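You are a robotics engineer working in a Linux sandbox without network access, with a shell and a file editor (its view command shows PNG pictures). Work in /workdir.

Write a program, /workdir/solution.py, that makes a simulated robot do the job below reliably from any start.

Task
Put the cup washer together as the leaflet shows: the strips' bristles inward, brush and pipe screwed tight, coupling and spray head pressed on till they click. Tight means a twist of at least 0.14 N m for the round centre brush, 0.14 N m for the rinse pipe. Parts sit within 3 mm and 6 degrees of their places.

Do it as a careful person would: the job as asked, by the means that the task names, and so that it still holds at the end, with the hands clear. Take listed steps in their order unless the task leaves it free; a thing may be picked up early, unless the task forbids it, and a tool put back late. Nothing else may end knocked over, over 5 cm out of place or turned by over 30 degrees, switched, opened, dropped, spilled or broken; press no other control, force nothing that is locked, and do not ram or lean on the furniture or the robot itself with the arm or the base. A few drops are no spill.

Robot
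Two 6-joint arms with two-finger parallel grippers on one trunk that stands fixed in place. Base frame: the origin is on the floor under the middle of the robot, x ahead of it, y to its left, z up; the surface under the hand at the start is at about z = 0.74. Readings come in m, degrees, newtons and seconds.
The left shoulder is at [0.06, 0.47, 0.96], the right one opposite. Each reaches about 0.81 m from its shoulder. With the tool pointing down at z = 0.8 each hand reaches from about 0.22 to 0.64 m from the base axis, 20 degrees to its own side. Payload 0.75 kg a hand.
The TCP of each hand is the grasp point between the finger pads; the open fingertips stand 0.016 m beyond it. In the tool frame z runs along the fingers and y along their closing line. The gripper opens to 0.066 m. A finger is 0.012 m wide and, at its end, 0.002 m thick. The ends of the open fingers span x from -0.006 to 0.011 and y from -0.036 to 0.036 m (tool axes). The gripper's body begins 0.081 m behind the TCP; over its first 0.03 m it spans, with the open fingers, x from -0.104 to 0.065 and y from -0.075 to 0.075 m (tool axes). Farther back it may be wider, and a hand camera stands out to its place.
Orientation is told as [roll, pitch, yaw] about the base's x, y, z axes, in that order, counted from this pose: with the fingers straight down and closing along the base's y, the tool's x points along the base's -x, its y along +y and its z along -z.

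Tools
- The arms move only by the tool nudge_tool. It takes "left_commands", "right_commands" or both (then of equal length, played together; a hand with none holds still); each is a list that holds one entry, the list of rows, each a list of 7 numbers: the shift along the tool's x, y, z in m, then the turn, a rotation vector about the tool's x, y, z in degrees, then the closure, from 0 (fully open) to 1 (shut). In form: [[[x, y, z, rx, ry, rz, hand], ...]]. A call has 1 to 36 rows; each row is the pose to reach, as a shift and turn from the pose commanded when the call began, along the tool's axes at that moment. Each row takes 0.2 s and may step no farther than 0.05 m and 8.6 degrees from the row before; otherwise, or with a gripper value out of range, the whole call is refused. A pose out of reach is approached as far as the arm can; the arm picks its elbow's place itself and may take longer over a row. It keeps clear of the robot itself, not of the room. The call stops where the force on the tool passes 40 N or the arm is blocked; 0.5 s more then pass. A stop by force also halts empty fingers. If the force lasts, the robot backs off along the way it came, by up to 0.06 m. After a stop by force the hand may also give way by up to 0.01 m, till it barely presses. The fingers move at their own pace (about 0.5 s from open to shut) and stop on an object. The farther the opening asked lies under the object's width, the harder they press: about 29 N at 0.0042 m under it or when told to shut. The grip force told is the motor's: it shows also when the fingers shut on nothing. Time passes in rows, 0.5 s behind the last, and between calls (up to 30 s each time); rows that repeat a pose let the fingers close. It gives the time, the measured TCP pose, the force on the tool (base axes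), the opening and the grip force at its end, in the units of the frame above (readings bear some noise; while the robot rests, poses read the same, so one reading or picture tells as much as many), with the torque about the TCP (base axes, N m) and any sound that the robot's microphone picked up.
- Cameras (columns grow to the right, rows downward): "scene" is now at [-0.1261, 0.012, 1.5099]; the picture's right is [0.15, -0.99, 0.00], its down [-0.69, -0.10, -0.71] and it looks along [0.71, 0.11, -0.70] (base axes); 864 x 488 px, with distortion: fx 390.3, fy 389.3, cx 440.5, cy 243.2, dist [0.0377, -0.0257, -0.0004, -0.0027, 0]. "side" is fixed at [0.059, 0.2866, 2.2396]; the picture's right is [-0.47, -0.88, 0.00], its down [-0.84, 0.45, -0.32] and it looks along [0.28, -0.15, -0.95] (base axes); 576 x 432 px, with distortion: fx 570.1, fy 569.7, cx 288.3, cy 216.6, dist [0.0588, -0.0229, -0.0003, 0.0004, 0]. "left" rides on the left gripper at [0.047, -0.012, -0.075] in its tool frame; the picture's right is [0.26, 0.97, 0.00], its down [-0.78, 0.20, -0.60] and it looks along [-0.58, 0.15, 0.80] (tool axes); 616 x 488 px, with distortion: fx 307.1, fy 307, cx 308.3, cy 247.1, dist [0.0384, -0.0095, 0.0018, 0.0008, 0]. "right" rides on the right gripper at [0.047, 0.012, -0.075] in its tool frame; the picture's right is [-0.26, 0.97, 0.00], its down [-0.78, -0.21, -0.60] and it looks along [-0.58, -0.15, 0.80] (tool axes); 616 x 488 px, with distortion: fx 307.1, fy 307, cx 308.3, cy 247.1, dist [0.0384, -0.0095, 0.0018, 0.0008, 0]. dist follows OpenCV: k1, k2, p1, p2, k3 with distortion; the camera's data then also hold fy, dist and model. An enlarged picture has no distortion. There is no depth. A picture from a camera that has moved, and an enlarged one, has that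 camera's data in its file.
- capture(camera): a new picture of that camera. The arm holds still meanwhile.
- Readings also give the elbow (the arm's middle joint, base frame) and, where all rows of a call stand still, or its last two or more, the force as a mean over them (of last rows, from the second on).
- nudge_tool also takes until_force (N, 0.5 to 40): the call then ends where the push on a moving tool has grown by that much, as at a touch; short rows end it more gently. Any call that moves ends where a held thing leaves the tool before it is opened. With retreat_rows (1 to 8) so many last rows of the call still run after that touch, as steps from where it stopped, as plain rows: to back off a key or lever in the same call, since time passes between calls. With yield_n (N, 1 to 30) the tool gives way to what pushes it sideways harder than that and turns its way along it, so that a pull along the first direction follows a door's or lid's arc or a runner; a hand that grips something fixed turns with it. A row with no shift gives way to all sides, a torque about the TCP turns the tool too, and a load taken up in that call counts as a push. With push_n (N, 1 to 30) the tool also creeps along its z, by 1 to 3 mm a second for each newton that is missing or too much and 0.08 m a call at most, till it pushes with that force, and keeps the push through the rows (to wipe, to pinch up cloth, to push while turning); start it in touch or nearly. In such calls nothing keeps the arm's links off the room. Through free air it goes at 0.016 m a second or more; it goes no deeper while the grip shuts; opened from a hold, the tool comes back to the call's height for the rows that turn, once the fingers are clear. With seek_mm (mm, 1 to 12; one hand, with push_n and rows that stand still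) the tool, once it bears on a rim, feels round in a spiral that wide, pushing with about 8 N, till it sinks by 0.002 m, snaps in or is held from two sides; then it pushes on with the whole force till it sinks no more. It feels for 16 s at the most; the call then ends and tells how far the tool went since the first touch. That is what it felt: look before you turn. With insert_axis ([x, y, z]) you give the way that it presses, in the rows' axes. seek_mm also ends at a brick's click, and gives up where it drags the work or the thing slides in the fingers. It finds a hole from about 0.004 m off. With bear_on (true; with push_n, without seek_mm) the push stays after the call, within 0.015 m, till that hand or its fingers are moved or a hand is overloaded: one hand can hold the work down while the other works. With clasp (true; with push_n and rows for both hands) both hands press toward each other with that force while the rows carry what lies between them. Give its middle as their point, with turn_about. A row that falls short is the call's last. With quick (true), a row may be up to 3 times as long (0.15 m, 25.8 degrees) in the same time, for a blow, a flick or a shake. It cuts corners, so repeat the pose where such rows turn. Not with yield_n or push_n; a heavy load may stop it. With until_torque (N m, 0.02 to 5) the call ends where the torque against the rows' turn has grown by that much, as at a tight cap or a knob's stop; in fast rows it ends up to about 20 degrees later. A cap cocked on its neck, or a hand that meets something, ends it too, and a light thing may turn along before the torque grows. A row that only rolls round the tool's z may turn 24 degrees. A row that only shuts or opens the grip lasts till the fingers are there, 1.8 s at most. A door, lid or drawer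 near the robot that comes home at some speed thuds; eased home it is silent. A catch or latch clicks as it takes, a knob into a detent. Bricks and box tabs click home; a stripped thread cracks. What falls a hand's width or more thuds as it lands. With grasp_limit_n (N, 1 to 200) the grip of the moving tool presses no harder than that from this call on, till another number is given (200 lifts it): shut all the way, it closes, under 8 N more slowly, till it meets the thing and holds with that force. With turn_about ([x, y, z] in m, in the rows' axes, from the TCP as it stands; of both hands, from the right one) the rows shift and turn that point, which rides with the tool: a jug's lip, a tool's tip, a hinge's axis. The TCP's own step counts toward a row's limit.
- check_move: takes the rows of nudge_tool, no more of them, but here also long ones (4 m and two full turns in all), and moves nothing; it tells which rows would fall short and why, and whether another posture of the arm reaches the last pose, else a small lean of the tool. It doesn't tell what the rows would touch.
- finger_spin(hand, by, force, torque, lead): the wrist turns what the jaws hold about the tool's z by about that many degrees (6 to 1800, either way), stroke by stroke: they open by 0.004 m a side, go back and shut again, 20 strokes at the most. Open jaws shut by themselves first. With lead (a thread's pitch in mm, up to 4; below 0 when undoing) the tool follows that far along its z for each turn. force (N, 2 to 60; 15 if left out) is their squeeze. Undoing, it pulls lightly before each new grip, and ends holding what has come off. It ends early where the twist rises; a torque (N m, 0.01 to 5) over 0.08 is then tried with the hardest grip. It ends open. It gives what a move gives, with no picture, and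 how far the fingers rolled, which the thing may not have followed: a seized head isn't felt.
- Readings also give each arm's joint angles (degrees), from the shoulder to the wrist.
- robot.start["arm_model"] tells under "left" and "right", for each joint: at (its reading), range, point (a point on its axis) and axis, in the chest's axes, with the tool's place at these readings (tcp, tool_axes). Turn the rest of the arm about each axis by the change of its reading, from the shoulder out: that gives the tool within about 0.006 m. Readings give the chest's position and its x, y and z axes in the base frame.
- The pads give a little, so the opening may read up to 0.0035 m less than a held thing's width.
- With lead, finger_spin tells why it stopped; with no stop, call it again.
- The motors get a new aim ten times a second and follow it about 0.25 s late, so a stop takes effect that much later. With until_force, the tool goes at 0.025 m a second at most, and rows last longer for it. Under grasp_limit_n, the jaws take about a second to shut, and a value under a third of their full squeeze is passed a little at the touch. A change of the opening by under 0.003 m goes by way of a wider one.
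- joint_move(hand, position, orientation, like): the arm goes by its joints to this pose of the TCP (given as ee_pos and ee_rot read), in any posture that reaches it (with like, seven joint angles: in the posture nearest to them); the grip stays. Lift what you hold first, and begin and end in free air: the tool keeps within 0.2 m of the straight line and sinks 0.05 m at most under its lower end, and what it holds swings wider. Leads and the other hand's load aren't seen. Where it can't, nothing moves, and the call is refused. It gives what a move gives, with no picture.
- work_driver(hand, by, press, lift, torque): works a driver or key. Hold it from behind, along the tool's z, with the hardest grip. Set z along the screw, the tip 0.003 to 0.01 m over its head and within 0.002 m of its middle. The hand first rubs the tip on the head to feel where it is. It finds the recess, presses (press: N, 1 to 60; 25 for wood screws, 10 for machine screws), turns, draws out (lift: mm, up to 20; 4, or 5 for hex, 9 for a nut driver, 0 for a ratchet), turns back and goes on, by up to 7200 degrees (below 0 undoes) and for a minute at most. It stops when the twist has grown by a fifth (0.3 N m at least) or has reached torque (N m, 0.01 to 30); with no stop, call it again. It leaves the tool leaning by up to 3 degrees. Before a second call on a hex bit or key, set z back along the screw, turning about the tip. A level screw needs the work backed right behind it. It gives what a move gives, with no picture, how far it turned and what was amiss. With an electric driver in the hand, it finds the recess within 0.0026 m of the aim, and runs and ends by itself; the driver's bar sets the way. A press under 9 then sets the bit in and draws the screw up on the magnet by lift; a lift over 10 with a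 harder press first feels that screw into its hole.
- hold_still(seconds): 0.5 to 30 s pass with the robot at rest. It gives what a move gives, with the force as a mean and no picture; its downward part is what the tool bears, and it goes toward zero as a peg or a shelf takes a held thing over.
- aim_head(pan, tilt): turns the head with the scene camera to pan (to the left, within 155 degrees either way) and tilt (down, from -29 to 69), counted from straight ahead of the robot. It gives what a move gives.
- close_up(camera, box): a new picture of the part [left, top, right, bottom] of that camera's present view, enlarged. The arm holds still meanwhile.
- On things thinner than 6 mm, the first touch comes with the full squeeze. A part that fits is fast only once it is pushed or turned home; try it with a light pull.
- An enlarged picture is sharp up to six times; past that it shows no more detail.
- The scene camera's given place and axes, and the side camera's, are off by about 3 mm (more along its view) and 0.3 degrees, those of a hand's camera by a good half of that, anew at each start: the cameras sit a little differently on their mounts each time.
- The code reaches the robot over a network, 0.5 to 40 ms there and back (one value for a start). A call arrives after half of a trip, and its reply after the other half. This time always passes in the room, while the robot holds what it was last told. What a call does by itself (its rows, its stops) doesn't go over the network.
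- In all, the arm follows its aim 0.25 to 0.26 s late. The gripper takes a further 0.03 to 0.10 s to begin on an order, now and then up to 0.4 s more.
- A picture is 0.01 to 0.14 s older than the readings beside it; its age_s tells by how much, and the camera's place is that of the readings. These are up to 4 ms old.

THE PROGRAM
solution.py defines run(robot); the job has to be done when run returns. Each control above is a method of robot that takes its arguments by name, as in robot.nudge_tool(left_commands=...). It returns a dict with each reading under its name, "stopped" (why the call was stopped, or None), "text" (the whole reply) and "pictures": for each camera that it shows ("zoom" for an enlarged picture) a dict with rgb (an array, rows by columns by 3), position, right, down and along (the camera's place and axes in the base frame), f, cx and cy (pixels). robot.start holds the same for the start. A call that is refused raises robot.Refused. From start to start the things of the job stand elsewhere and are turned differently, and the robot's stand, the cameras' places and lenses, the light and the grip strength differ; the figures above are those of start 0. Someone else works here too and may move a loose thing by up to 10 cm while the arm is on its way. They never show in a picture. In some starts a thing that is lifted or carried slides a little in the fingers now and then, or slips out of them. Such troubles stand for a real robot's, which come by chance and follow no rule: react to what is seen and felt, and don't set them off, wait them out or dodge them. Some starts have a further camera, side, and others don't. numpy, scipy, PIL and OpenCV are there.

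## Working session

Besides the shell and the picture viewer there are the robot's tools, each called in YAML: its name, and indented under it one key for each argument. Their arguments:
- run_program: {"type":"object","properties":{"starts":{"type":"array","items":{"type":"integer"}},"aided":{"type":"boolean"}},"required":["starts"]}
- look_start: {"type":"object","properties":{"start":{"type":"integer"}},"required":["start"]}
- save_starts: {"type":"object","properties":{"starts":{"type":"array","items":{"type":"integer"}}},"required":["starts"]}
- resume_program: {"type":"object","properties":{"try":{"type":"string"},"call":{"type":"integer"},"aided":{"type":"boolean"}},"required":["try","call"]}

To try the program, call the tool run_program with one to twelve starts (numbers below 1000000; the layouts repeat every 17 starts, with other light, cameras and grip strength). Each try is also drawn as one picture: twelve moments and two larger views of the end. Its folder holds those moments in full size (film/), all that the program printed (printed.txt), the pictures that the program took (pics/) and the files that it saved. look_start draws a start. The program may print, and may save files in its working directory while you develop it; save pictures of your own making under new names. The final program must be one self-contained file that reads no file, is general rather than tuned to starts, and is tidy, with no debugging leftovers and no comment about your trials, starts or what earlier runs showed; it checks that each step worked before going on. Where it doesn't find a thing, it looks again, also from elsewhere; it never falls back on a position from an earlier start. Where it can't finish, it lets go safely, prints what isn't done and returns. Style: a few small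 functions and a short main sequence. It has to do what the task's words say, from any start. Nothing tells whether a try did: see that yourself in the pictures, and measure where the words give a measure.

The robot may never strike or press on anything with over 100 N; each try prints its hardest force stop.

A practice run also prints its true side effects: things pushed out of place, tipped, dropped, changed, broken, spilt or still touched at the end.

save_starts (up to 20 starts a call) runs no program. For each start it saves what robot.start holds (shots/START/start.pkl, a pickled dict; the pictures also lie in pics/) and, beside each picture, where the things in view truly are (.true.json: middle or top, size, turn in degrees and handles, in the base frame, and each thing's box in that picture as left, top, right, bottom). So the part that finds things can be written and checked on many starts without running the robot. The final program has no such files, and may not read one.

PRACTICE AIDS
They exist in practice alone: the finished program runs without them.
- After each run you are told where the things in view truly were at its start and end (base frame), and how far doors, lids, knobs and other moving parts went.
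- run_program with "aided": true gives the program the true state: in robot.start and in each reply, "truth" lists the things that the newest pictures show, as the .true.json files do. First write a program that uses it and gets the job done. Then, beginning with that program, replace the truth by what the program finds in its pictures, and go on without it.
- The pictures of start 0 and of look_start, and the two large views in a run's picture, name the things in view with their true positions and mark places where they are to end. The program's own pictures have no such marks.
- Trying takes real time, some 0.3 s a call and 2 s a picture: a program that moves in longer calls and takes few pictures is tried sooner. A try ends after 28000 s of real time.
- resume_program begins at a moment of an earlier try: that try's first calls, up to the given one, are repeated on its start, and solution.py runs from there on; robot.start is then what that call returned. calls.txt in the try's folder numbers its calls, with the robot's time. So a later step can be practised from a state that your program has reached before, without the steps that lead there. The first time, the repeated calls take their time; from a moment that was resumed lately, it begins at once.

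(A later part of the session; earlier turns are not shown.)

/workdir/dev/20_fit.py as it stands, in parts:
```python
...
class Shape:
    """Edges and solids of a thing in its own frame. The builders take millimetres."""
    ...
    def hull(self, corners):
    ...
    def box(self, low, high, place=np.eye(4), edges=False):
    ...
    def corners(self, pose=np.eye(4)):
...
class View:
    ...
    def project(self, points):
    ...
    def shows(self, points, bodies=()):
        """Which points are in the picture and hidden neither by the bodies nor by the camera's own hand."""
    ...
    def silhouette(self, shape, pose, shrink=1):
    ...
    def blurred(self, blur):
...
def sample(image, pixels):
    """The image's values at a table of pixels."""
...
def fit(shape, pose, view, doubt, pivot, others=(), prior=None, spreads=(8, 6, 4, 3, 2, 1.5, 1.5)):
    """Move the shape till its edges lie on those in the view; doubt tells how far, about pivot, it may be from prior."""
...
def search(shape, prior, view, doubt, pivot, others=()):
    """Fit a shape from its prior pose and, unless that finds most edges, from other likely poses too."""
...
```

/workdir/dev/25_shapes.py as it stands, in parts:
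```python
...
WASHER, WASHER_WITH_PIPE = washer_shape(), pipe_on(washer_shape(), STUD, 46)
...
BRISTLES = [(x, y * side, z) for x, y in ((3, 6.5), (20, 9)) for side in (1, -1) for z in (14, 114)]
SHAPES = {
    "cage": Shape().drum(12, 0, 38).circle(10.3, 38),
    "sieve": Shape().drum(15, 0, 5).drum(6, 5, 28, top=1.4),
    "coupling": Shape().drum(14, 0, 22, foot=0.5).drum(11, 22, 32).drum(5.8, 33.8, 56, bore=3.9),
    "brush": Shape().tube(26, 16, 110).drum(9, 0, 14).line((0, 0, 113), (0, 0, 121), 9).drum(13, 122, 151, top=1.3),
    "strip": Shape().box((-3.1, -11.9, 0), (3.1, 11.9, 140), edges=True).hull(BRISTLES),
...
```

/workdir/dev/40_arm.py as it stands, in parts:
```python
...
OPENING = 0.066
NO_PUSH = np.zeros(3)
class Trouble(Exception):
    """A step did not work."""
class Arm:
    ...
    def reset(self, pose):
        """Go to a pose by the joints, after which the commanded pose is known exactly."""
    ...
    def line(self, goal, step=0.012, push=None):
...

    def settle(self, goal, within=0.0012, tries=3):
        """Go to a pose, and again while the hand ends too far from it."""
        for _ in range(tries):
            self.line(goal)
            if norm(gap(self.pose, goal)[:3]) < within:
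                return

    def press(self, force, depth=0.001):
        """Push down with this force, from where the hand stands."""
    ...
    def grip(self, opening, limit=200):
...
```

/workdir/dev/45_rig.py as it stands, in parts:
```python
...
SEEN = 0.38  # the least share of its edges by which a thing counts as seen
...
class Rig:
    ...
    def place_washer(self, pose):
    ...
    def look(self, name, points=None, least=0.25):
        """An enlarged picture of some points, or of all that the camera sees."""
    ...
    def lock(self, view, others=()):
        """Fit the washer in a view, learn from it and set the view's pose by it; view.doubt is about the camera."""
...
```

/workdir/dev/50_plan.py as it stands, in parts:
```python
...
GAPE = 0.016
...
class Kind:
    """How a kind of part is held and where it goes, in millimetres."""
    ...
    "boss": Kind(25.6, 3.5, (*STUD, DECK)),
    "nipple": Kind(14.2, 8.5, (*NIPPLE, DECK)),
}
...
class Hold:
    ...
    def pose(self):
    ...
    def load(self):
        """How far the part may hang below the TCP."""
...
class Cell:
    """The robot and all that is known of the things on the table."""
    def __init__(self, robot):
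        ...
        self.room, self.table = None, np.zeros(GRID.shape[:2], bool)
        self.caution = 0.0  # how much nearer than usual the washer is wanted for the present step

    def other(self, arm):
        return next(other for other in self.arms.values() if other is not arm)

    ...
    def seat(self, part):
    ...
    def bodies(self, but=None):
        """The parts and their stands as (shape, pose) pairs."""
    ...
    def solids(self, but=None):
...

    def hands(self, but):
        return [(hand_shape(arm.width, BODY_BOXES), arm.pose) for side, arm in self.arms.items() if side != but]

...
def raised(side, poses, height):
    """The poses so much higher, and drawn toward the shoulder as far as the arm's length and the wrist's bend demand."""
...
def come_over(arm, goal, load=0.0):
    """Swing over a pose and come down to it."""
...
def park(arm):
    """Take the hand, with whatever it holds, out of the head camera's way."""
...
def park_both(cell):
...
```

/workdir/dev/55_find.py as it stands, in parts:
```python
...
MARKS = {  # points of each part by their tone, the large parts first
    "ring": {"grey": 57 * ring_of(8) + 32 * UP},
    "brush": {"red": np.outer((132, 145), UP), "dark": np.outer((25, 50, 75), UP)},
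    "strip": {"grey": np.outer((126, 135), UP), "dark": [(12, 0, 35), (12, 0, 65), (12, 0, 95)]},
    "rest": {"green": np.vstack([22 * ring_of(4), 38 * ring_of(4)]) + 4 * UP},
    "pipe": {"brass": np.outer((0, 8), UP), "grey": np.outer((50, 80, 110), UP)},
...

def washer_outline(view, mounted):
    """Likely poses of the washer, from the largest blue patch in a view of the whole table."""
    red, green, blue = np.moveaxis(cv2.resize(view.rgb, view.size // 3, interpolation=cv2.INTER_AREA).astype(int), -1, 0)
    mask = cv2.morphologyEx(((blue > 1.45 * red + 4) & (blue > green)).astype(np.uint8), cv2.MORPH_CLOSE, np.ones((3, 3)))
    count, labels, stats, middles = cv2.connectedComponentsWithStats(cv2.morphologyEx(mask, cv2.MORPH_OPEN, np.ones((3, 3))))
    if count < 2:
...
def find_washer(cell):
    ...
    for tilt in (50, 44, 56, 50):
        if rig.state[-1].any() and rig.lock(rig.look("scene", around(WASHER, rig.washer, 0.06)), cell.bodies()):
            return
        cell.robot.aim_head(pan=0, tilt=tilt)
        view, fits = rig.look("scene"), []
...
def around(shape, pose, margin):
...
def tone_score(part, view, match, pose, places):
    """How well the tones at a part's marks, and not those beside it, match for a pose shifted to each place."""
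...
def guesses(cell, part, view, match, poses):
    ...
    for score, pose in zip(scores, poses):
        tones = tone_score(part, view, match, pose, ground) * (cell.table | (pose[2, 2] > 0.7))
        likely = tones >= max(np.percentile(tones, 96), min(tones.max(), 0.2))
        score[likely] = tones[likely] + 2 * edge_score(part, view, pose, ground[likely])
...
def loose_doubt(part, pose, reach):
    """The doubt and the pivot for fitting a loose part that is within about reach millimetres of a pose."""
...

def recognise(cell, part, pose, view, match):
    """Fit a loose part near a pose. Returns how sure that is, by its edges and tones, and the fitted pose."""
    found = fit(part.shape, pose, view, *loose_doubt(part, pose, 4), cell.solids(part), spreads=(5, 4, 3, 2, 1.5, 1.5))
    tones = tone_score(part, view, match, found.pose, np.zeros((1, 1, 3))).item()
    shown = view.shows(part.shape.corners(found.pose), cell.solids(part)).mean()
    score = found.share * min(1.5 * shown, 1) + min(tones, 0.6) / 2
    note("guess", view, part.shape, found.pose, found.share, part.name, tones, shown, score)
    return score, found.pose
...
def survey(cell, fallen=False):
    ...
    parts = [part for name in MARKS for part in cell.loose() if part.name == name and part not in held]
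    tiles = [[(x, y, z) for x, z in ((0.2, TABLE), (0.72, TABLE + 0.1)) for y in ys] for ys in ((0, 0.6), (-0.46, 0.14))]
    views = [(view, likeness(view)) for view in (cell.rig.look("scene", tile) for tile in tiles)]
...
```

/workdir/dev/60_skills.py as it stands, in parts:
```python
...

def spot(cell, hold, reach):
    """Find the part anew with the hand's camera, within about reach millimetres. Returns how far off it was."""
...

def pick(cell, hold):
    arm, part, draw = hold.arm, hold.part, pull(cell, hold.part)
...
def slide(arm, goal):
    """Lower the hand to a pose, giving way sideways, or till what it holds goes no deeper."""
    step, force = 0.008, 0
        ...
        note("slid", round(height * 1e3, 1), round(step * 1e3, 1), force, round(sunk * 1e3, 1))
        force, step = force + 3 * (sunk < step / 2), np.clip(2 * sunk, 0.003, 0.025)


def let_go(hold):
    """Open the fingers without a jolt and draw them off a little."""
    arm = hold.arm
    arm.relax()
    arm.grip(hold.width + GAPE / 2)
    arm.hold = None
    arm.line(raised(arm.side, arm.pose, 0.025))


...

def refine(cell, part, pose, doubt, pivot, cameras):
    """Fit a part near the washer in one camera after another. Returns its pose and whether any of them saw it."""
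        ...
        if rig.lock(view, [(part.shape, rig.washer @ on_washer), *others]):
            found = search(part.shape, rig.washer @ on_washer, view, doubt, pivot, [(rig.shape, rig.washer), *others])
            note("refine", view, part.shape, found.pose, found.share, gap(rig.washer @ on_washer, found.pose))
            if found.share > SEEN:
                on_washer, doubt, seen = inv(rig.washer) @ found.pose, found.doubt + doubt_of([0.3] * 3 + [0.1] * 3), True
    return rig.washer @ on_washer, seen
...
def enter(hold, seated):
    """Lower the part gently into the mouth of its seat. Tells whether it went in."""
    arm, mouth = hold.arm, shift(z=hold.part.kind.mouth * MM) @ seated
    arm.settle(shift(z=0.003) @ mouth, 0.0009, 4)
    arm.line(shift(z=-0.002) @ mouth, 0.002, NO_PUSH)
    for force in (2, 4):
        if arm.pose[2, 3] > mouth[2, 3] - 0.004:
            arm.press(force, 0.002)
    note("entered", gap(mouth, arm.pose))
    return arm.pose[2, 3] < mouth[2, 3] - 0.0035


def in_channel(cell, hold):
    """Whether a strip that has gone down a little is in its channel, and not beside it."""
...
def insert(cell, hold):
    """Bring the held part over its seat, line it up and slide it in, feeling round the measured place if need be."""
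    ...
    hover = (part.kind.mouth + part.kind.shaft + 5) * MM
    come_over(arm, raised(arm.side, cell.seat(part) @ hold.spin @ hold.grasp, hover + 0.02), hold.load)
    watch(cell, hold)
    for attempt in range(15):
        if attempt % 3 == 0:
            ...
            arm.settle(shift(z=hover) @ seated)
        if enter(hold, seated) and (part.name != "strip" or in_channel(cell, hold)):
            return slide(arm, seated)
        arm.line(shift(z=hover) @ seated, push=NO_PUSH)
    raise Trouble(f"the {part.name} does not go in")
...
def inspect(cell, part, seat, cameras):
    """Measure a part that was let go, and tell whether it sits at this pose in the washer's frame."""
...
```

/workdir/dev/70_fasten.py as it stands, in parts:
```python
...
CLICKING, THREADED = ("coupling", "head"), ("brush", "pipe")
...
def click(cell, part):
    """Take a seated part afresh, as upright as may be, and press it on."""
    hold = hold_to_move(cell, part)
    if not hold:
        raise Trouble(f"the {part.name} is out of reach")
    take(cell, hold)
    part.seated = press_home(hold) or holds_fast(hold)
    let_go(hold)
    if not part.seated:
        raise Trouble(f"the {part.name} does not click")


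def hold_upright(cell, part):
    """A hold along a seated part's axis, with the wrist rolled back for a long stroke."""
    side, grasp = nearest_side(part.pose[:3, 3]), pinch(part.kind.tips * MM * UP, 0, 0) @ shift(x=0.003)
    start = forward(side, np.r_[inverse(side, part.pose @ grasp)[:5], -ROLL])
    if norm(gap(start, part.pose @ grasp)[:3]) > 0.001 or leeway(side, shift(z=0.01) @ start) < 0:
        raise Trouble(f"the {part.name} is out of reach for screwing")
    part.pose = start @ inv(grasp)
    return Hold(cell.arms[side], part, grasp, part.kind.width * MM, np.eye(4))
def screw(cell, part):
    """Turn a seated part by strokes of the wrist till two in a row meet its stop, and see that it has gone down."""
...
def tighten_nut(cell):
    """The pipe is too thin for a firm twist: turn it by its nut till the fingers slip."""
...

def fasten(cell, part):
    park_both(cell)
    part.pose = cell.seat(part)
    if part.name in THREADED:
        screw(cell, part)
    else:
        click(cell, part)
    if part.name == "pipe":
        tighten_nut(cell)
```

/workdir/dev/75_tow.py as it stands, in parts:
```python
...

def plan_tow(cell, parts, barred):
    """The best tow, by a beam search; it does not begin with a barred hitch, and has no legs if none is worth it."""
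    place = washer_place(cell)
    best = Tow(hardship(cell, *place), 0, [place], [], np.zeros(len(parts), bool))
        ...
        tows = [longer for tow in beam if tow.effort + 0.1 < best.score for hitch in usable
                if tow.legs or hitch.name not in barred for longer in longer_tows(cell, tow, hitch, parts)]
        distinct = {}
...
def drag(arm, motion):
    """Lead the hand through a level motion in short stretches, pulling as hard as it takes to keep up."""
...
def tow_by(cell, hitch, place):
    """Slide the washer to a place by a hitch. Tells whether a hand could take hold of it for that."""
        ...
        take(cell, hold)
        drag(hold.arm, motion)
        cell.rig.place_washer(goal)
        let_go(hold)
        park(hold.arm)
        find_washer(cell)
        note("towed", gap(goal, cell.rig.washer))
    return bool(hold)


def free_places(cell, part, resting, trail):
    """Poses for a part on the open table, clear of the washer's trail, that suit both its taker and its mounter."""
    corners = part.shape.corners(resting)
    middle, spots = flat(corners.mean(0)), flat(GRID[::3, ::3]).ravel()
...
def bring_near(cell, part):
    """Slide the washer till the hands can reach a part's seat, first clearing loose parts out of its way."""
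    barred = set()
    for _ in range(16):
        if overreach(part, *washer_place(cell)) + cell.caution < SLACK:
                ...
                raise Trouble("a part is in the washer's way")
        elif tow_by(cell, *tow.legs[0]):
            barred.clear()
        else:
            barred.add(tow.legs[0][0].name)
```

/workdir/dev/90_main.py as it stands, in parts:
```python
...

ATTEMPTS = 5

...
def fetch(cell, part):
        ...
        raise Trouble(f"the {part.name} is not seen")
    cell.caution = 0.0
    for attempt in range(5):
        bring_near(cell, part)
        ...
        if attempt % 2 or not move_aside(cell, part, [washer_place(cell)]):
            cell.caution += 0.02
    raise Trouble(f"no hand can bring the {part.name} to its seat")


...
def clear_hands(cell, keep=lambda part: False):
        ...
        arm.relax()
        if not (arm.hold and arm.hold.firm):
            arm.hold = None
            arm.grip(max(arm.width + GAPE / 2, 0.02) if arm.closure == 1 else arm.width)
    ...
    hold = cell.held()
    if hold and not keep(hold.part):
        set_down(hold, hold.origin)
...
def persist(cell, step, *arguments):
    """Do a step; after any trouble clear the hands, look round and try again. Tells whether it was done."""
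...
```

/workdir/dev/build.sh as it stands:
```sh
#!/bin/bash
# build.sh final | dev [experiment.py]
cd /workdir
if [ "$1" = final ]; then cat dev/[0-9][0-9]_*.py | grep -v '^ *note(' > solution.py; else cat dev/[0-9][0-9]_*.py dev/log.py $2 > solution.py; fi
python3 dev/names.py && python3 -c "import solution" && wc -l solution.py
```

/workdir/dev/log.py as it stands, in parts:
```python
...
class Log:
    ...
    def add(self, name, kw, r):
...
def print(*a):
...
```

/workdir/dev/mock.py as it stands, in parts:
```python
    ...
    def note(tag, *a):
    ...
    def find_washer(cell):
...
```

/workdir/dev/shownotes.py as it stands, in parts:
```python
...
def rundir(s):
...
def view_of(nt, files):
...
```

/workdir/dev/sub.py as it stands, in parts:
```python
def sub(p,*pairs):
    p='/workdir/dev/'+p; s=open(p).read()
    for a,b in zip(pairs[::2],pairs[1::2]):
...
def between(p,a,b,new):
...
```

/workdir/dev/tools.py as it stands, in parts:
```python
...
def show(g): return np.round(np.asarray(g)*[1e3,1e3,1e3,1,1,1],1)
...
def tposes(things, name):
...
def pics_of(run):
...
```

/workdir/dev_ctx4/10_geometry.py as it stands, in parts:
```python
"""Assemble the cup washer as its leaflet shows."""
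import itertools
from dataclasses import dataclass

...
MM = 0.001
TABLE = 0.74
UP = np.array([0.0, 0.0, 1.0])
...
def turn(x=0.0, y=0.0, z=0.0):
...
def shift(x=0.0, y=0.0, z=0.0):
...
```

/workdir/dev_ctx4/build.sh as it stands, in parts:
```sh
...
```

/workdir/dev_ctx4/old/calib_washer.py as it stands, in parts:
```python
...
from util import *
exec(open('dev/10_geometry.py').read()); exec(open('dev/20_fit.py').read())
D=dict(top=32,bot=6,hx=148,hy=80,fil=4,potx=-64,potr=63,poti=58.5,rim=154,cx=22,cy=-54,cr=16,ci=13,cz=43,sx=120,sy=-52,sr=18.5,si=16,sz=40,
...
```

```bash
cd /workdir && cat dev/sub.py && cat > /tmp/e1.py <<'EOF'
import sys; sys.path.insert(0,'/workdir/dev')
from sub import *
sub('55_find.py',
'''def washer_outline(view, mounted):
    """Likely poses of the washer, from the largest blue patch in a view of the whole table."""
    red, green, blue = np.moveaxis(cv2.resize(view.rgb, view.size // 3, interpolation=cv2.INTER_AREA).astype(int), -1, 0)
    mask = cv2.morphologyEx(((blue > 1.45 * red + 4) & (blue > green)).astype(np.uint8), cv2.MORPH_CLOSE, np.ones((3, 3)))
''', '''def is_blue(colours):
    red, green, blue = np.moveaxis(colours.astype(float), -1, 0)
    return (blue > 1.45 * red + 4) & (blue > green)


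def washer_outline(view, mounted):
    """Likely poses of the washer, from the largest blue patch in a view of the whole table."""
    mask = is_blue(cv2.resize(view.rgb, view.size // 3, interpolation=cv2.INTER_AREA)).astype(np.uint8)
    mask = cv2.morphologyEx(mask, cv2.MORPH_CLOSE, np.ones((3, 3)))
''',
'''        if rig.state[-1].any() and rig.lock(rig.look("scene", around(WASHER, rig.washer, 0.06)), cell.bodies()):
            return
''', '''        if rig.state[-1].any() and rig.lock(rig.look("scene", around(WASHER, rig.washer, 0.06)), cell.hands() + cell.bodies()):
            return
        park_both(cell)
''',
'''        tones = tone_score(part, view, match, pose, ground) * (cell.table | (pose[2, 2] > 0.7))
''', '''        allowed = cell.table if pose[2, 2] < 0.7 else ~on_deck | (part.kind.stand == 0)
        tones = tone_score(part, view, match, pose, ground) * allowed
''',
'''def recognise(cell, part, pose, view, match):''', '''def bristle_shade(pose, view):
    """How much darker than a strip's upper end the places are at which its bristles would show."""
    points = apply(pose, MM * np.array([(0, 0, 130), *itertools.product((10, 19), (-8, 0, 8), (35, 55, 75, 95))]))
    shades = np.log(sample(view.blurred(1.0), view.project(points)[None])[0].sum(-1) + 30)
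    return (shades[0] - 0.6 - shades[1:])[view.shows(points[1:], [(SHAPES["strip"], pose)])].sum()


def facing(part, pose, view):
    """A strip's edges look alike from both sides: its pose, turned round if its bristles are on the other side."""
    return max((pose, pose @ turn(z=180)), key=lambda way: bristle_shade(way, view)) if part.name == "strip" else pose


def recognise(cell, part, pose, view, match):''',
'''    found = fit(part.shape, pose, view, *loose_doubt(part, pose, 4), cell.solids(part), spreads=(5, 4, 3, 2, 1.5, 1.5))
''', '''    pose = facing(part, pose, view)
    found = fit(part.shape, pose, view, *loose_doubt(part, pose, 4), cell.solids(part), spreads=(5, 4, 3, 2, 1.5, 1.5))
''',
'''    score = found.share * min(1.5 * shown, 1) + min(tones, 0.6) / 2
''', '''    decoy = any(name == part.name and norm(place - found.pose[:3, 3]) < 0.02 for name, place in cell.decoys)
    score = found.share * min(1.5 * shown, 1) + min(tones, 0.6) / 2 - 0.25 * decoy
''',
'''((0.2, TABLE), (0.72, TABLE + 0.1))''', '''((0.22, TABLE), (0.75, TABLE + 0.18))''')
sub('50_plan.py',
'''    def hands(self, but):''', '''    def hands(self, but=None):''',
'''        self.caution = 0.0 ''', '''        self.decoys = []  # the names and places of parts that a closer look did not confirm
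        self.caution = 0.0 ''',
'''"nipple": Kind(14.2, 8.5,''', '''"nipple": Kind(14.2, 11,''')
EOF
python3 /tmp/e1.py && cat > dev/t_facing.py <<'EOF'
from shownotes import *
import tools
for spec in sys.argv[1:]:
    run = rundir(spec); L, files = pics_of(run); N = pickle.load(open(run + '/notes.pkl', 'rb')); out = []
    ns = sorted({x['n'] for x in N if x['name'] == 'strip' and x['tag'] in ('guess', 'spot')})
    for n in ns[:1] + [n for n in ns if L[n][1]['camera'] != 'scene']:
        nts = [x for x in N if x['n'] == n and x['name'] == 'strip']; v = view_of(nts[0], files); T = tposes(L[n][2]['truth'], 'strip')
        for t in T:
            near = [x for x in nts if norm((x['pose'] - t)[:2, 3]) < 0.012 and x['share'] > 0.4]
            if near:
                p = max(near, key=lambda x: x['share'])['pose']; flipped = p[:3, 0] @ t[:3, 0] < 0; p = p @ turn(z=180 * flipped)
                out.append(f"{v.name[0]}{n}{'F' * int(flipped)} {bristle_shade(p, v):.0f}/{bristle_shade(p @ turn(z=180), v):.0f}")
    print(spec, ' | '.join(out))
EOF
export OMP_NUM_THREADS=1 OPENBLAS_NUM_THREADS=1; python3 dev/t_facing.py 018:38 019:52 019:53 019:58 019:60 019:66
```

```text
def sub(p,*pairs):
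    p='/workdir/dev/'+p; s=open(p).read()
    for a,b in zip(pairs[::2],pairs[1::2]):
        assert s.count(a)==1,(p,a,s.count(a)); s=s.replace(a,b)
    open(p,'w').write(s)
def between(p,a,b,new):
    p='/workdir/dev/'+p; s=open(p).read(); i=s.index(a); j=s.index(b,i+1) if b else len(s); open(p,'w').write(s[:i]+new+s[j:])
018:38 s13 1/-3 | s13 1/0 | s13 0/0 | s13 0/0 | l275 3/-2 | l279 2/-3 | l330 3/-2 | l333 3/-2 | l377 -0/0 | l381 -1/0
019:52 s13 1/0 | s13 3/0 | s13 3/0 | l246 1/-1 | l250 2/-2 | l292 0/-1 | l295 1/-1 | l335F -2/-2 | l339F -1/-2 | l375 0/0 | l378 0/0
019:53 s13 2/-4 | s13 2/-4 | s13 1/0 | s13 1/-4
019:58 s13 2/0 | s13 2/0 | s13 3/0
019:60 s13 2/-4 | s13 2/-4 | s13 2/-4 | s13 1/0 | l284 0/0 | l288 -0/0 | l330 0/0 | l333 -1/0 | l375 2/-2 | l377 2/-2 | l417 -0/0 | l419 -0/0
019:66 s13 4/-5 | s13F 2/0 | l322F 0/0 | l325F -0/0
```

```bash
cd /workdir && cat > /tmp/t2.py <<'EOF'
import sys; sys.path.insert(0,'/workdir/dev')
from shownotes import *
BAR, TUFT = Shape().box((-3.1, -11.9, 0), (3.1, 11.9, 140)), Shape().hull(BRISTLES)
def D(p, v):
    bar, tuft = v.silhouette(BAR, p) > 0, v.silhouette(TUFT, p) > 0
    return tuft & ~bar if apply(inv(p), v.pose[:3, 3])[0] < 0 else tuft
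for spec in sys.argv[1:]:
    run = rundir(spec); L, files = pics_of(run); N = pickle.load(open(run + '/notes.pkl', 'rb')); out = []
    ns = sorted({x['n'] for x in N if x['name'] == 'strip' and x['tag'] in ('guess', 'spot')})
    for n in ns[:1] + [n for n in ns if L[n][1]['camera'] != 'scene']:
        nts = [x for x in N if x['n'] == n and x['name'] == 'strip']; v = view_of(nts[0], files); T = tposes(L[n][2]['truth'], 'strip')
        for t in T:
            near = [x for x in nts if norm((x['pose'] - t)[:2, 3]) < 0.012 and x['share'] > 0.4]
            if near:
                p = max(near, key=lambda x: x['share'])['pose']; flipped = p[:3, 0] @ t[:3, 0] < 0; p = p @ turn(z=180 * flipped)
                a, b = D(p, v), D(p @ turn(z=180), v); g = v.rgb.mean(-1); top = sample(v.blurred(1.0), v.project(apply(p, [(0,0,0.132)]))[None]).mean()
                f = lambda m: f'{m.sum()}:{np.median(g[m]):.0f}' if m.any() else '-'
                out.append(f"{v.name[0]}{n}{'F' * int(flipped)} top {top:.0f} T {f(a & ~b)} F {f(b & ~a)}")
    print(spec, ' | '.join(out))
EOF
export OMP_NUM_THREADS=1 OPENBLAS_NUM_THREADS=1; python3 /tmp/t2.py 018:38 019:52 019:53 019:58 019:60 019:66
```

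```text
018:38 s13 top 86 T 2137:30 F 459:132 | s13 top 83 T 2023:31 F 358:124 | s13 top 82 T 1857:31 F 186:128 | s13 top 84 T 1776:34 F 156:123 | l275 top 202 T 10817:43 F 14016:180 | l279 top 163 T 13465:43 F 16742:180 | l330 top 226 T 15976:47 F 13391:154 | l333 top 218 T 18999:49 F 15232:157 | l377 top 86 T 16350:46 F - | l381 top 73 T 24469:35 F -
019:52 s13 top 131 T 1778:45 F 272:145 | s13 top 126 T 1518:50 F - | s13 top 126 T 1530:58 F - | l246 top 176 T 17524:44 F 14960:98 | l250 top 175 T 26760:46 F 23243:116 | l292 top 136 T 15668:45 F 13416:103 | l295 top 165 T 25352:42 F 24452:110 | l335F top 180 T 5087:34 F 4778:170 | l339F top 209 T 6429:35 F 5881:140 | l375 top 87 T 16727:35 F - | l378 top 75 T 23408:29 F -
019:53 s13 top 103 T 2252:35 F 581:183 | s13 top 108 T 2137:39 F 559:182 | s13 top 104 T 2011:39 F 363:175 | s13 top 102 T 2029:44 F 461:177
019:58 s13 top 117 T 1928:47 F 239:145 | s13 top 120 T 1610:42 F - | s13 top 120 T 1743:54 F 54:122
019:60 s13 top 107 T 2371:33 F 793:171 | s13 top 105 T 2191:32 F 644:166 | s13 top 102 T 2189:35 F 529:163 | s13 top 104 T 2157:38 F 387:164 | l284 top 97 T 16192:60 F 100:181 | l288 top 101 T 22775:62 F - | l330 top 197 T 11457:68 F 1395:200 | l333 top 109 T 16217:61 F 444:196 | l375 top 255 T 13118:78 F 10766:193 | l377 top 255 T 15941:79 F 12491:188 | l417 top 219 T 11227:61 F 1543:192 | l419 top 114 T 15696:60 F 642:209
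019:66 s13 top 136 T 1316:30 F 1445:134 | s13F top 121 T 1458:38 F - | l322F top 104 T 20447:37 F 2518:113 | l325F top 102 T 25513:48 F -
```

```bash
cd /workdir && cat > /tmp/e2.py <<'EOF'
import sys; sys.path.insert(0,'/workdir/dev')
from sub import *
between('55_find.py', 'def bristle_shade', 'def recognise', '''def bristle_shade(pose, view):
    """How much darker than a strip's upper end the picture is where its bristles would show."""
    bar, bristles = (view.silhouette(Shape().hull(cloud / MM), pose) > 0 for cloud in SHAPES["strip"].clouds)
    shown = bristles & ~bar if apply(inv(pose), view.pose[:3, 3])[0] < 0 else bristles
    end = sample(view.blurred(1.0), view.project(apply(pose, [[0.132 * UP]]))).sum()
    return np.log((0.8 * end + 30) / (view.blurred(1.0)[shown].sum(-1) + 30)).sum() / (bristles.sum() + 1)


def is_reversed(part, pose, view):
    """A strip's edges look alike from both sides: whether its bristles are on the other one."""
    return part.name == "strip" and bristle_shade(pose @ turn(z=180), view) > bristle_shade(pose, view) + 0.1


''')
sub('55_find.py', '''    pose = facing(part, pose, view)
''', '''    pose = pose @ turn(z=180 * is_reversed(part, pose, view))
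''')
sub('t_facing.py', ':.0f}/{bristle_shade(p @ turn(z=180), v):.0f}', ':.2f}/{bristle_shade(p @ turn(z=180), v):.2f}')
EOF
python3 /tmp/e2.py; export OMP_NUM_THREADS=1 OPENBLAS_NUM_THREADS=1; python3 dev/t_facing.py 018:38 019:52 019:53 019:58 019:60 019:66; cat dev/t_detect.py
```

```text
018:38 s13 0.45/-0.13 | s13 0.41/-0.10 | s13 0.44/-0.05 | s13 0.45/-0.04 | l275 0.68/0.02 | l279 0.56/-0.22 | l330 1.08/0.06 | l333 1.02/0.03 | l377 0.33/0.00 | l381 0.37/0.00
019:52 s13 0.56/-0.04 | s13 0.64/0.00 | s13 0.56/0.00 | l246 0.98/0.15 | l250 0.80/0.04 | l292 0.71/0.03 | l295 0.91/0.09 | l335F 0.92/-0.04 | l339F 1.08/0.06 | l375 0.43/0.00 | l378 0.42/0.00
019:53 s13 0.42/-0.17 | s13 0.41/-0.18 | s13 0.40/-0.12 | s13 0.29/-0.16
019:58 s13 0.41/-0.05 | s13 0.65/0.00 | s13 0.48/-0.01
019:60 s13 0.47/-0.18 | s13 0.50/-0.18 | s13 0.41/-0.16 | s13 0.41/-0.12 | l284 0.25/-0.01 | l288 0.22/0.00 | l330 0.77/-0.03 | l333 0.29/-0.02 | l375 0.83/-0.01 | l377 0.81/0.01 | l417 0.92/-0.01 | l419 0.33/-0.03
019:66 s13 0.70/-0.17 | s13F 0.63/0.00 | l322F 0.55/-0.03 | l325F 0.48/0.00
from tools import *
import tools
L, files = pics_of('runs/017_start33'); things = layout(16)
cell = Cell(Stub(16)); cell.rig.place_washer(twasher(things))
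vs = [View(load(files[n])) for n in (5, 6)]; views = [(v, likeness(v)) for v in vs]
G = []
tools.note = lambda tag, view, shape, pose, share, name, score, shown: G.append((share * min(1.5 * shown, 1), min(score, 0.6), pose))
for part in [p for name in MARKS for p in cell.parts if p.name == name]:
    G.clear(); t0 = time.time(); place_found(part, detect(cell, part, views, False)); T = tposes(things, part.name)
    err = lambda pose: min([norm((pose - t)[:2, 3]) * 1e3 for t in T], default=99)
    print(f'{part.name:9} {time.time() - t0:.1f}s', part.pose is not None and round(err(part.pose), 1), ' '.join(f'{a:.2f}/{b:.2f}{"*" if err(p) < 8 else ""}' for a, b, p in sorted(G, key=lambda g: -g[0] - g[1] / 2)[:7]))
room = measure_room(cell, views)
tiles = [draw(v, cell.solids()) for v in vs]
tiles += [(255 * np.dstack([m['grey'], m['wood'], m['brass'] + m['orange'] + m['yellow']]).clip(0, 1)).astype(np.uint8) for v, m in views]
tiles.append(cv2.resize(np.dstack([((room[::-1, ::-1] > 0) * 80 + room[::-1, ::-1] * 1500).clip(0, 255).astype(np.uint8)] * 3), None, fx=2.7, fy=2.7))
sheet(tiles, 2)
```

```bash
cd /workdir && cat > /tmp/e3.py <<'EOF'
import sys; sys.path.insert(0,'/workdir/dev')
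from sub import *
sub('40_arm.py',
'''    def settle(self, goal, within=0.0012, tries=3):
        """Go to a pose, and again while the hand ends too far from it."""
        for _ in range(tries):
            self.line(goal)
            if norm(gap(self.pose, goal)[:3]) < within:
                return
''', '''    def settle(self, goal, within=0.0012, tries=3):
        """Go to a pose, and again while the hand ends too far from it. Returns how far; height counts half."""
        for _ in range(tries):
            self.line(goal)
            if (miss := norm(gap(self.pose, goal)[:3] * (1, 1, 0.5))) < within:
                break
        return miss
''')
between('60_skills.py', 'def spot', 'def pick', '''def spot(cell, part, side, reach):
    """Find a loose part anew with a hand's camera, within about reach millimetres."""
    view = cell.rig.look(side, around(part.shape, part.pose, reach * MM + 0.01), least=0.5)
    found = search(part.shape, part.pose, view, *loose_doubt(part, part.pose, reach), cell.solids(part))
    note("spot", view, part.shape, found.pose, found.share, gap(part.pose, found.pose))
    if found.share < SEEN:
        cell.decoys.append((part.name, part.pose[:3, 3]))
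        part.pose = part.stand = None
        raise Trouble(f"the {part.name} is not where it was seen")
    part.pose = found.pose
    if is_reversed(part, found.pose, view):
        part.pose = found.pose @ turn(z=180)
        raise Trouble(f"the {part.name} faces the other way")


def spot_on_washer(cell, part, side, reach):
    """Find the washer anew with a hand's camera, and with it something that is on it."""
    rig, on_washer = cell.rig, inv(cell.rig.washer) @ part.pose
    rig.doubt(0.1 * reach * MM)
    if not rig.lock(rig.look(side), cell.bodies()):
        raise Trouble("the washer is not where it was seen")
    part.pose = rig.washer @ on_washer


def take(cell, hold, limit=200):
    """Bring the open fingers round the part, guided by the hand's camera, and shut them."""
    arm, part = hold.arm, hold.part
    arm.closure = 1 - (hold.width + GAPE) / OPENING
    top = part.shape.corners(part.pose)[:, 2].max() - apply(part.pose @ hold.grasp, (0.004, 0, 0.016))[2]
    come_over(arm, raised(arm.side, part.pose @ hold.grasp, top + 0.02))
    for reach in (10, 3, 3):
        before = part.pose
        (spot_on_washer if part.done else spot)(cell, part, arm.side, reach)
        if reach < 10 and norm(((part.pose - before) @ hold.grasp)[:2, 3]) < 0.002:
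            break
        arm.settle(raised(arm.side, part.pose @ hold.grasp, min(top + 0.002, 0.05)), 0.002)
    if arm.settle(part.pose @ hold.grasp, 0.0013, 6) > 0.003:
        raise Trouble(f"the fingers do not get round the {part.name}")
    hold.grasp, arm.clicked = inv(part.pose) @ arm.pose, False
    arm.grip(0, limit)
    note("took", arm.side, part.name, arm.width, hold.width)
    if not hold.firm:
        raise Trouble(f"the fingers missed the {part.name}")


''')
sub('60_skills.py',
'''    """Lower the hand to a pose, giving way sideways, or till what it holds goes no deeper."""''',
'''    """Lower the hand to a pose, giving way sideways, or till what it holds goes no deeper. Returns the height that is left."""''',
'''        force, step = force + 3 * (sunk < step / 2), np.clip(2 * sunk, 0.003, 0.025)
''', '''        force, step = force + 3 * (sunk < step / 2), np.clip(2 * sunk, 0.003, 0.025)
    return height
''',
'''def refine(cell, part, pose, doubt, pivot, cameras):''', '''def is_missing(part, pose, view, others):
    """Whether the washer's blue shows where the part should."""
    marks = apply(pose, MM * np.vstack(list(MARKS[part.name].values())))
    blue = is_blue(sample(view.blurred(1.0), view.project(marks)[None]))[0][view.shows(marks, others)]
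    return 2 * blue.sum() > len(blue)


def refine(cell, part, pose, doubt, pivot, cameras):''',
'''            found = search(part.shape, rig.washer @ on_washer, view, doubt, pivot, [(rig.shape, rig.washer), *others])
            note("refine", view, part.shape, found.pose, found.share, gap(rig.washer @ on_washer, found.pose))
            if found.share > SEEN:
''', '''            others.append((rig.shape, rig.washer))
            found = search(part.shape, rig.washer @ on_washer, view, doubt, pivot, others)
            note("refine", view, part.shape, found.pose, found.share, gap(rig.washer @ on_washer, found.pose), "BLUE" * int(is_missing(part, found.pose, view, others)))
            if found.share > SEEN and not is_missing(part, found.pose, view, others):
''',
'''    arm.settle(shift(z=0.003) @ mouth, 0.0009, 4)
    arm.line(shift(z=-0.002) @ mouth, 0.002, NO_PUSH)
    for force in (2, 4):
        if arm.pose[2, 3] > mouth[2, 3] - 0.004:
            arm.press(force, 0.002)
    note("entered", gap(mouth, arm.pose))
    return arm.pose[2, 3] < mouth[2, 3] - 0.0035
''', '''    arm.settle(shift(z=0.003) @ mouth, 0.0008, 6)
    arm.line(shift(z=-0.002) @ mouth, 0.002, NO_PUSH)
    for force in (2, 4, 6):
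        if arm.pose[2, 3] > mouth[2, 3] - 0.004:
            arm.press(force, 0.002)
    note("entered", gap(mouth, arm.pose))
    return arm.pose[2, 3] < mouth[2, 3] - 0.003
''',
'''    come_over(arm, raised(arm.side, cell.seat(part) @ hold.spin @ hold.grasp, hover + 0.02), hold.load)
''', '''    find_washer(cell)
    come_over(arm, raised(arm.side, cell.seat(part) @ hold.spin @ hold.grasp, hover + 0.02), hold.load)
''',
'''        if enter(hold, seated) and (part.name != "strip" or in_channel(cell, hold)):
            return slide(arm, seated)
''', '''        if enter(hold, seated) and (part.name != "strip" or in_channel(cell, hold)) and slide(arm, seated) < 0.015:
            return
''')
sub('70_fasten.py',
'''def fasten(cell, part):
    park_both(cell)
    part.pose = cell.seat(part)
    if part.name in THREADED:
        screw(cell, part)
    else:
        click(cell, part)
    if part.name == "pipe":
        tighten_nut(cell)
''', '''def fasten(cell, part):
    part.pose = cell.seat(part)
    if part.name in THREADED:
        screw(cell, part)
    else:
        click(cell, part)
    if part.name == "pipe":
        tighten_nut(cell)
''',
'''    if not hold:
        raise Trouble(f"the {part.name} is out of reach")
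''', '''    if not hold:
        cell.caution += 0.02
        raise Trouble(f"the {part.name} is out of reach")
''',
'''        raise Trouble(f"the {part.name} is out of reach for screwing")
''', '''        cell.caution += 0.02
        raise Trouble(f"the {part.name} is out of reach for screwing")
''')
sub('75_tow.py',
'''def plan_tow(cell, parts, barred):
    """The best tow, by a beam search; it does not begin with a barred hitch, and has no legs if none is worth it."""
''', '''def is_barred(cell, hitch, place):
    return any(name == hitch.name and norm(np.subtract(place, other) * (1, 0.15)) < 0.04 for name, other in cell.barred)


def plan_tow(cell, parts):
    """The best tow, by a beam search; it has no legs if none is worth it."""
''',
'''                if tow.legs or hitch.name not in barred for longer''', '''                if not is_barred(cell, hitch, tow.trail[-1]) for longer''',
'''    barred = set()
    for _ in range(16):''', '''    cell.barred = []
    for _ in range(16):''',
'''plan_tow(cell, parts, barred)''', '''plan_tow(cell, parts)''',
'''        elif tow_by(cell, *tow.legs[0]):
            barred.clear()
        else:
            barred.add(tow.legs[0][0].name)
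''', '''        elif not tow_by(cell, *tow.legs[0]):
            cell.barred.append((tow.legs[0][0].name, tow.trail[0]))
''',
'''        drag(hold.arm, motion)
        cell.rig.place_washer(goal)
        let_go(hold)
        park(hold.arm)
''', '''        on_washer = inv(cell.rig.washer) @ hold.pose
        with contextlib.suppress(Trouble):
            drag(hold.arm, motion)
        cell.rig.place_washer(hold.pose @ inv(on_washer))
        let_go(hold)
        park(hold.arm)
        hold.arm.reset(hold.arm.home)
''')
sub('10_geometry.py', 'import itertools\n', 'import contextlib\nimport itertools\n')
sub('50_plan.py', '''        self.caution = 0.0 ''', '''        self.barred = []  # the names of hitches that no hand could take, each with the washer's place at that time
        self.caution = 0.0 ''')
sub('90_main.py', 'ATTEMPTS = 5', 'ATTEMPTS = 8',
'''    cell.caution = 0.0
    for attempt''', '''    for attempt''',
'''    let_go(hold)
    cameras = (hold.arm.side, cell.other(hold.arm).side, "scene")
    if not clicked and not inspect(cell, part, part.seat @ hold.spin, cameras):
        raise Trouble(f"the {part.name} does not sit in its place")
    part.seated, part.done = True, clicked or not part.kind.home
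''', '''    let_go(hold)
    place = part.seat @ hold.spin
    sits = clicked or inspect(cell, part, place, (hold.arm.side, cell.other(hold.arm).side, "scene"))
    park_both(cell)
    if not (sits or inspect(cell, part, place, ("scene",))):
        raise Trouble(f"the {part.name} does not sit in its place")
    part.seated, part.done = True, clicked or not part.kind.home
''',
'''    find_washer(cell)
    if not part.seated:
        seat(cell, part)
    if not part.done:
        fasten(cell, part)
    park_both(cell)
    part.seat, part.done = shift(z=-part.kind.home * MM) @ part.seat, True
''', '''    if not part.seated:
        seat(cell, part)
    if not part.done:
        bring_near(cell, part)
        fasten(cell, part)
        park_both(cell)
    part.seat, part.done, cell.caution = shift(z=-part.kind.home * MM) @ part.seat, True, 0.0
''',
'''        if not (arm.hold and arm.hold.firm):
''', '''        if not arm.hold or arm.width < 0.003:
''',
'''    if hold and not keep(hold.part):''', '''    if hold and not (hold.firm and keep(hold.part)):''')
EOF
python3 /tmp/e3.py && dev/build.sh dev && cat dev/mock.py
```

```text
1921 solution.py
# planning test on the true layouts: motions and vision are replaced
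from tools import *
import tools
def room_for(n, cell, things):
    x, y = GRID[..., 0], GRID[..., 1]; front = 0.35 if n == 10 else 0.23
    bare = ((x > front) & (x < front + 0.52) & (y < 0.55) & (y > -0.36)).astype(np.uint8)
    S = [p.pose for p in cell.parts if p.name == 'strip']; mid = np.mean([p[:3, 3] for p in S], 0); b, p = [q.pose[:3, 3] for q in cell.parts if q.name in ('brush', 'pipe')]
    for shape, pose in [(Shape().box((-32, -103, 0), (32, 103, 34)), shift(*mid[:2], TABLE) @ turn(z=bearing(S[0][:3, 0])) @ shift(x=0.003)), (Shape().box((-82, -35, 0), (88, 35, 16)), shift(*(b + p)[:2] / 2, TABLE) @ turn(z=bearing(b - p)))] + [q.stand for q in cell.parts if q.stand]:
        bare[shape.distance(apply(inv(pose), GRID + MM * UP)) < 0] = 0
    return PITCH * cv2.distanceTransform(bare, cv2.DIST_L2, 5)
HID = {5: ('cage', 0.66, 0.19)}
def play(n, seed=0):
    rng = np.random.default_rng(seed); things = layout(n); cell = Cell(Stub(n)); cell.rig.place_washer(twasher(things)); log = []
    for name in MARKS:
        for part, pose in zip([p for p in cell.parts if p.name == name], tposes(things, name)): place_found(part, pose)
    cell.room = room_for(n, cell, things); st = {'x': 0}
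    def note(tag, *a):
        if tag == 'hold': log.append(f'{a[0][:3]}{a[1][0].upper()}{a[2]}')
        if tag == 'aside': log.append(f'[{a[0]}>{a[2][0]:.2f},{a[2][1]:.2f}]')
        if tag == 'nut': log.append('nut' if a[0] else 'NONUT')
    def pick(cell, hold): hold.part.pose = None
    def set_down(hold, pose): hold.part.pose = pose
    def take(cell, hold, limit=0): st['hold'] = hold
    def drag(arm, motion):
        h = st['hold']; g = gap(h.part.pose, motion @ h.part.pose); st['tow'] = h.part.pose[:3, 3]
        log.append(f'<{h.part.name}{arm.side[0].upper()}{np.degrees(np.arccos(-h.grasp[2, 2])):.0f} {norm(g[:3]) * 100:.0f}cm {g[5]:.0f}d>')
    def find_washer(cell):
        if 'tow' in st: cell.rig.place_washer(twist(rng.normal(size=6) * (0.003, 0.003, 0, 0, 0, 3), st.pop('tow')) @ cell.rig.washer)
    no = lambda *a, **k: None
    def screw(cell, part): hold_upright(cell, part)
    for arm in cell.arms.values(): arm.line = no
    vars(tools).update(note=note, pick=pick, set_down=set_down, take=take, drag=drag, find_washer=find_washer, screw=screw, let_go=no, park=no, insert=no, press_home=lambda h: True, inspect=lambda *a: True)
    t0 = time.time()
    for part in cell.parts:
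        if part.pose is None and part.name != 'strip': log.append(f'({part.name} unknown)'); part.seated = part.done = True; continue
        try: mount(cell, part)
        except Trouble as e: log.append(f'FAIL({e})'); part.seated = part.done = True
    W = cell.rig.washer; pot = apply(W, (-0.066, 0, 0))
    print(n, f'{time.time() - t0:.0f}s pot {pot[0]:.2f},{pot[1]:.2f} yaw {bearing(W[:3, 0]):.0f}:', ' '.join(log), flush=True)
if __name__ == '__main__':
    for n in sys.argv[1:]: play(int(n))
```

```bash
cd /workdir && cat > /tmp/e4.py <<'EOF'
import sys; sys.path.insert(0,'/workdir/dev')
from sub import *
sub('50_plan.py', '''    def other(self, arm):''', '''    def want_nearer(self):
        self.caution = min(self.caution + 0.02, 0.08)

    def other(self, arm):''')
s=open('/workdir/dev/70_fasten.py').read().replace('cell.caution += 0.02','cell.want_nearer()'); open('/workdir/dev/70_fasten.py','w').write(s)
sub('90_main.py','cell.caution += 0.02','cell.want_nearer()')
sub('mock.py', "def take(cell, hold, limit=0): st['hold'] = hold", "def take(cell, hold, limit=0): st['hold'] = hold; st['tilt'] = np.degrees(np.arccos(-hold.grasp[2, 2])); hold.grasp = inv(hold.part.pose) @ hold.arm.pose",
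 "{np.degrees(np.arccos(-h.grasp[2, 2])):.0f}", "{st['tilt']:.0f}", "st['tow'] = h.part.pose[:3, 3]", "st['tow'] = h.part.pose[:3, 3]; h.grasp = inv(motion @ h.part.pose) @ arm.pose",
 "arm.line = no", "arm.line = arm.reset = no", "park=no,", "park=no, park_both=no,")
EOF
python3 /tmp/e4.py && dev/build.sh dev && export OMP_NUM_THREADS=1 OPENBLAS_NUM_THREADS=1 && (python3 dev/mock.py 0 1 2 3 4 5 6 7 8 > /tmp/m1.txt 2>&1 & python3 dev/mock.py 9 10 11 12 13 14 15 16 > /tmp/m2.txt 2>&1; wait; cat /tmp/m1.txt /tmp/m2.txt)
```

```text
1924 solution.py
0 12s pot 0.47,0.16 yaw -146: cagL20 sieL30 couL0 <socketL20 2cm -1d> <bossL10 10cm -1d> bruR50 <couplingL0 12cm 15d> <couplingL0 2cm 5d> <socketL20 10cm 11d> strL20 strL20 strL5 strL5 rinL0 pipR20 nut sleR30 resR20 heaL20
1 6s pot 0.38,0.06 yaw -101: cagR40 sieR0 couR10 <socketR20 10cm -20d> bruR30 <couplingR0 2cm 2d> strL15 strL30 strL25 strL35 rinL0 pipR0 nut sleR30 resR10 heaR10
2 32s pot 0.44,-0.04 yaw 128: [head>0.29,-0.14] [cage>0.28,0.16] [coupling>0.34,0.28] <bossL20 12cm 28d> cagL20 sieR30 couL0 <couplingL0 6cm 6d> bruR20 [ring>0.34,0.40] <bossL10 6cm -8d> <couplingL0 8cm -10d> strL5 strL15 strL5 strL20 rinL0 <couplingL0 10cm 12d> <bossL10 4cm 9d> pipR20 nut sleR30 resR45 heaR20
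3 9s pot 0.43,0.10 yaw -116: cagR10 sieR10 <socketR20 8cm -13d> couR30 <socketR20 8cm -16d> bruR45 strL20 strL5 strL20 strL5 rinL0 pipR0 nut sleL40 resR10 heaR0
4 6s pot 0.41,0.08 yaw -104: cagR10 sieR20 couR10 <socketR20 10cm -15d> bruR40 strL5 strL10 strL5 strL20 rinL0 pipR0 nut sleR40 resR10 heaR30
5 13s pot 0.43,0.09 yaw -95: cagL40 sieR0 [coupling>0.28,-0.04] [head>0.28,0.03] <socketR20 8cm -10d> couR0 bruR45 strL10 strL20 strL10 strL10 rinL0 pipR10 nut sleR40 resR10 heaR10
6 16s pot 0.41,0.09 yaw -102: cagR20 sieR10 [coupling>0.30,0.02] couR20 [sleeve>0.30,-0.28] [head>0.38,-0.29] <socketR20 10cm 2d> <socketR20 8cm 9d> <couplingR0 8cm 4d> bruR40 <couplingR0 2cm -3d> strL5 strL10 strL15 strL20 rinL0 pipR0 nut sleR30 resR10 heaR0
7 15s pot 0.47,0.16 yaw -151: cagR40 sieL0 couR0 <socketL20 6cm 5d> <socketL20 8cm 9d> bruR50 [ring>0.40,0.36] <couplingL0 10cm 18d> <couplingR0 4cm 10d> <socketL20 8cm -1d> strL5 strL5 strL20 strL25 rinL0 pipR20 nut sleR30 resR30 heaR30
8 9s pot 0.38,0.12 yaw -82: cagL30 [coupling>0.27,-0.15] [rest>0.39,-0.20] <socketL20 12cm 3d> sieL20 couR10 bruR45 strL10 strL5 strL5 strL5 rinL0 pipR0 nut sleR30 resR10 heaR10
9 8s pot 0.41,0.08 yaw -78: [rest>0.30,-0.20] <socketR20 4cm 7d> <socketR20 4cm -0d> cagL30 sieR20 couR40 bruR40 strL5 strL5 strL10 strL20 rinL0 pipR0 nut sleR30 resR10 heaR10
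10 29s pot 0.47,0.06 yaw -92: [cage>0.39,0.03] cagL20 [sieve>0.39,0.03] sieL0 couL20 <socketL30 10cm 22d> <couplingR10 8cm 20d> <socketL30 12cm 21d> <socketR20 4cm 8d> <socketR20 2cm 3d> <couplingR10 12cm 5d> <couplingR10 2cm 5d> <socketR20 2cm 1d> bruR50 <bossR10 2cm -2d> <bossR10 2cm 3d> [ring>0.46,0.44] <socketR20 4cm -5d> strL10 strL10 strL5 strL20 rinL0 <bossR20 8cm -5d> pipR20 nut sleR45 resR10 heaR10
11 10s pot 0.48,0.10 yaw -174: cagR60 sieL0 couL0 <bossL10 8cm -7d> <bossL10 6cm 12d> bruR50 <bossL10 4cm -3d> <socketL10 6cm -0d> strL5 strL20 strL10 strL15 rinL0 <socketL30 6cm 8d> pipR20 NONUT sleR30 resR20 heaR20
12 13s pot 0.42,0.10 yaw -110: cagL40 sieR30 couL10 [sleeve>0.47,0.24] <socketL20 12cm 15d> <bossL10 4cm -0d> bruR50 <couplingR0 10cm 22d> <couplingR0 12cm 30d> <socketL20 12cm 12d> <couplingR0 4cm 3d> strL20 strL10 strL10 strL15 rinL0 pipR0 nut sleL40 resR10 heaR10
13 18s pot 0.38,-0.11 yaw 104: [cage>0.27,-0.14] <bossL30 12cm 23d> cagL30 [sieve>0.28,0.02] sieL10 couR40 bruR20 <socketL30 8cm 12d> <bossL10 8cm 16d> strL20 strL5 strL10 strL5 rinL0 <couplingL0 12cm 6d> <bossL10 4cm 6d> pipR10 nut sleR30 resR10 heaR10
14 10s pot 0.42,0.09 yaw -113: cagR20 sieR0 [sleeve>0.29,-0.18] <bossR20 8cm -17d> couR30 bruR45 <socketR20 6cm -10d> strL20 strL10 strL10 strL20 rinL0 pipR0 nut sleR30 resR10 heaR0
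15 13s pot 0.36,0.04 yaw -49: [cage>0.29,-0.15] [sieve>0.32,-0.23] [coupling>0.27,-0.05] <socketR30 10cm -22d> cagR10 sieR10 <bossR30 8cm -17d> <socketR20 4cm -9d> couR20 bruR30 strL15 strL20 strL20 strL25 rinL0 <socketR30 2cm 1d> pipR10 nut sleR40 resR10 heaR10
16 11s pot 0.34,0.15 yaw -94: cagL10 sieL10 <nippleL30 6cm -15d> couL30 <couplingL20 8cm 20d> <socketL20 12cm -10d> bruL45 strL5 strL5 strL5 strL5 rinL0 pipR0 nut sleR30 resR10 heaR0
```

```bash
cd /workdir && cat > dev/x_smoke.py <<'EOF'
def experiment(robot):
    cell = Cell(robot)
    persist(cell, set_up) and persist(cell, mount, cell.parts[0])
EOF
dev/build.sh dev dev/x_smoke.py
```

```text
1927 solution.py
```

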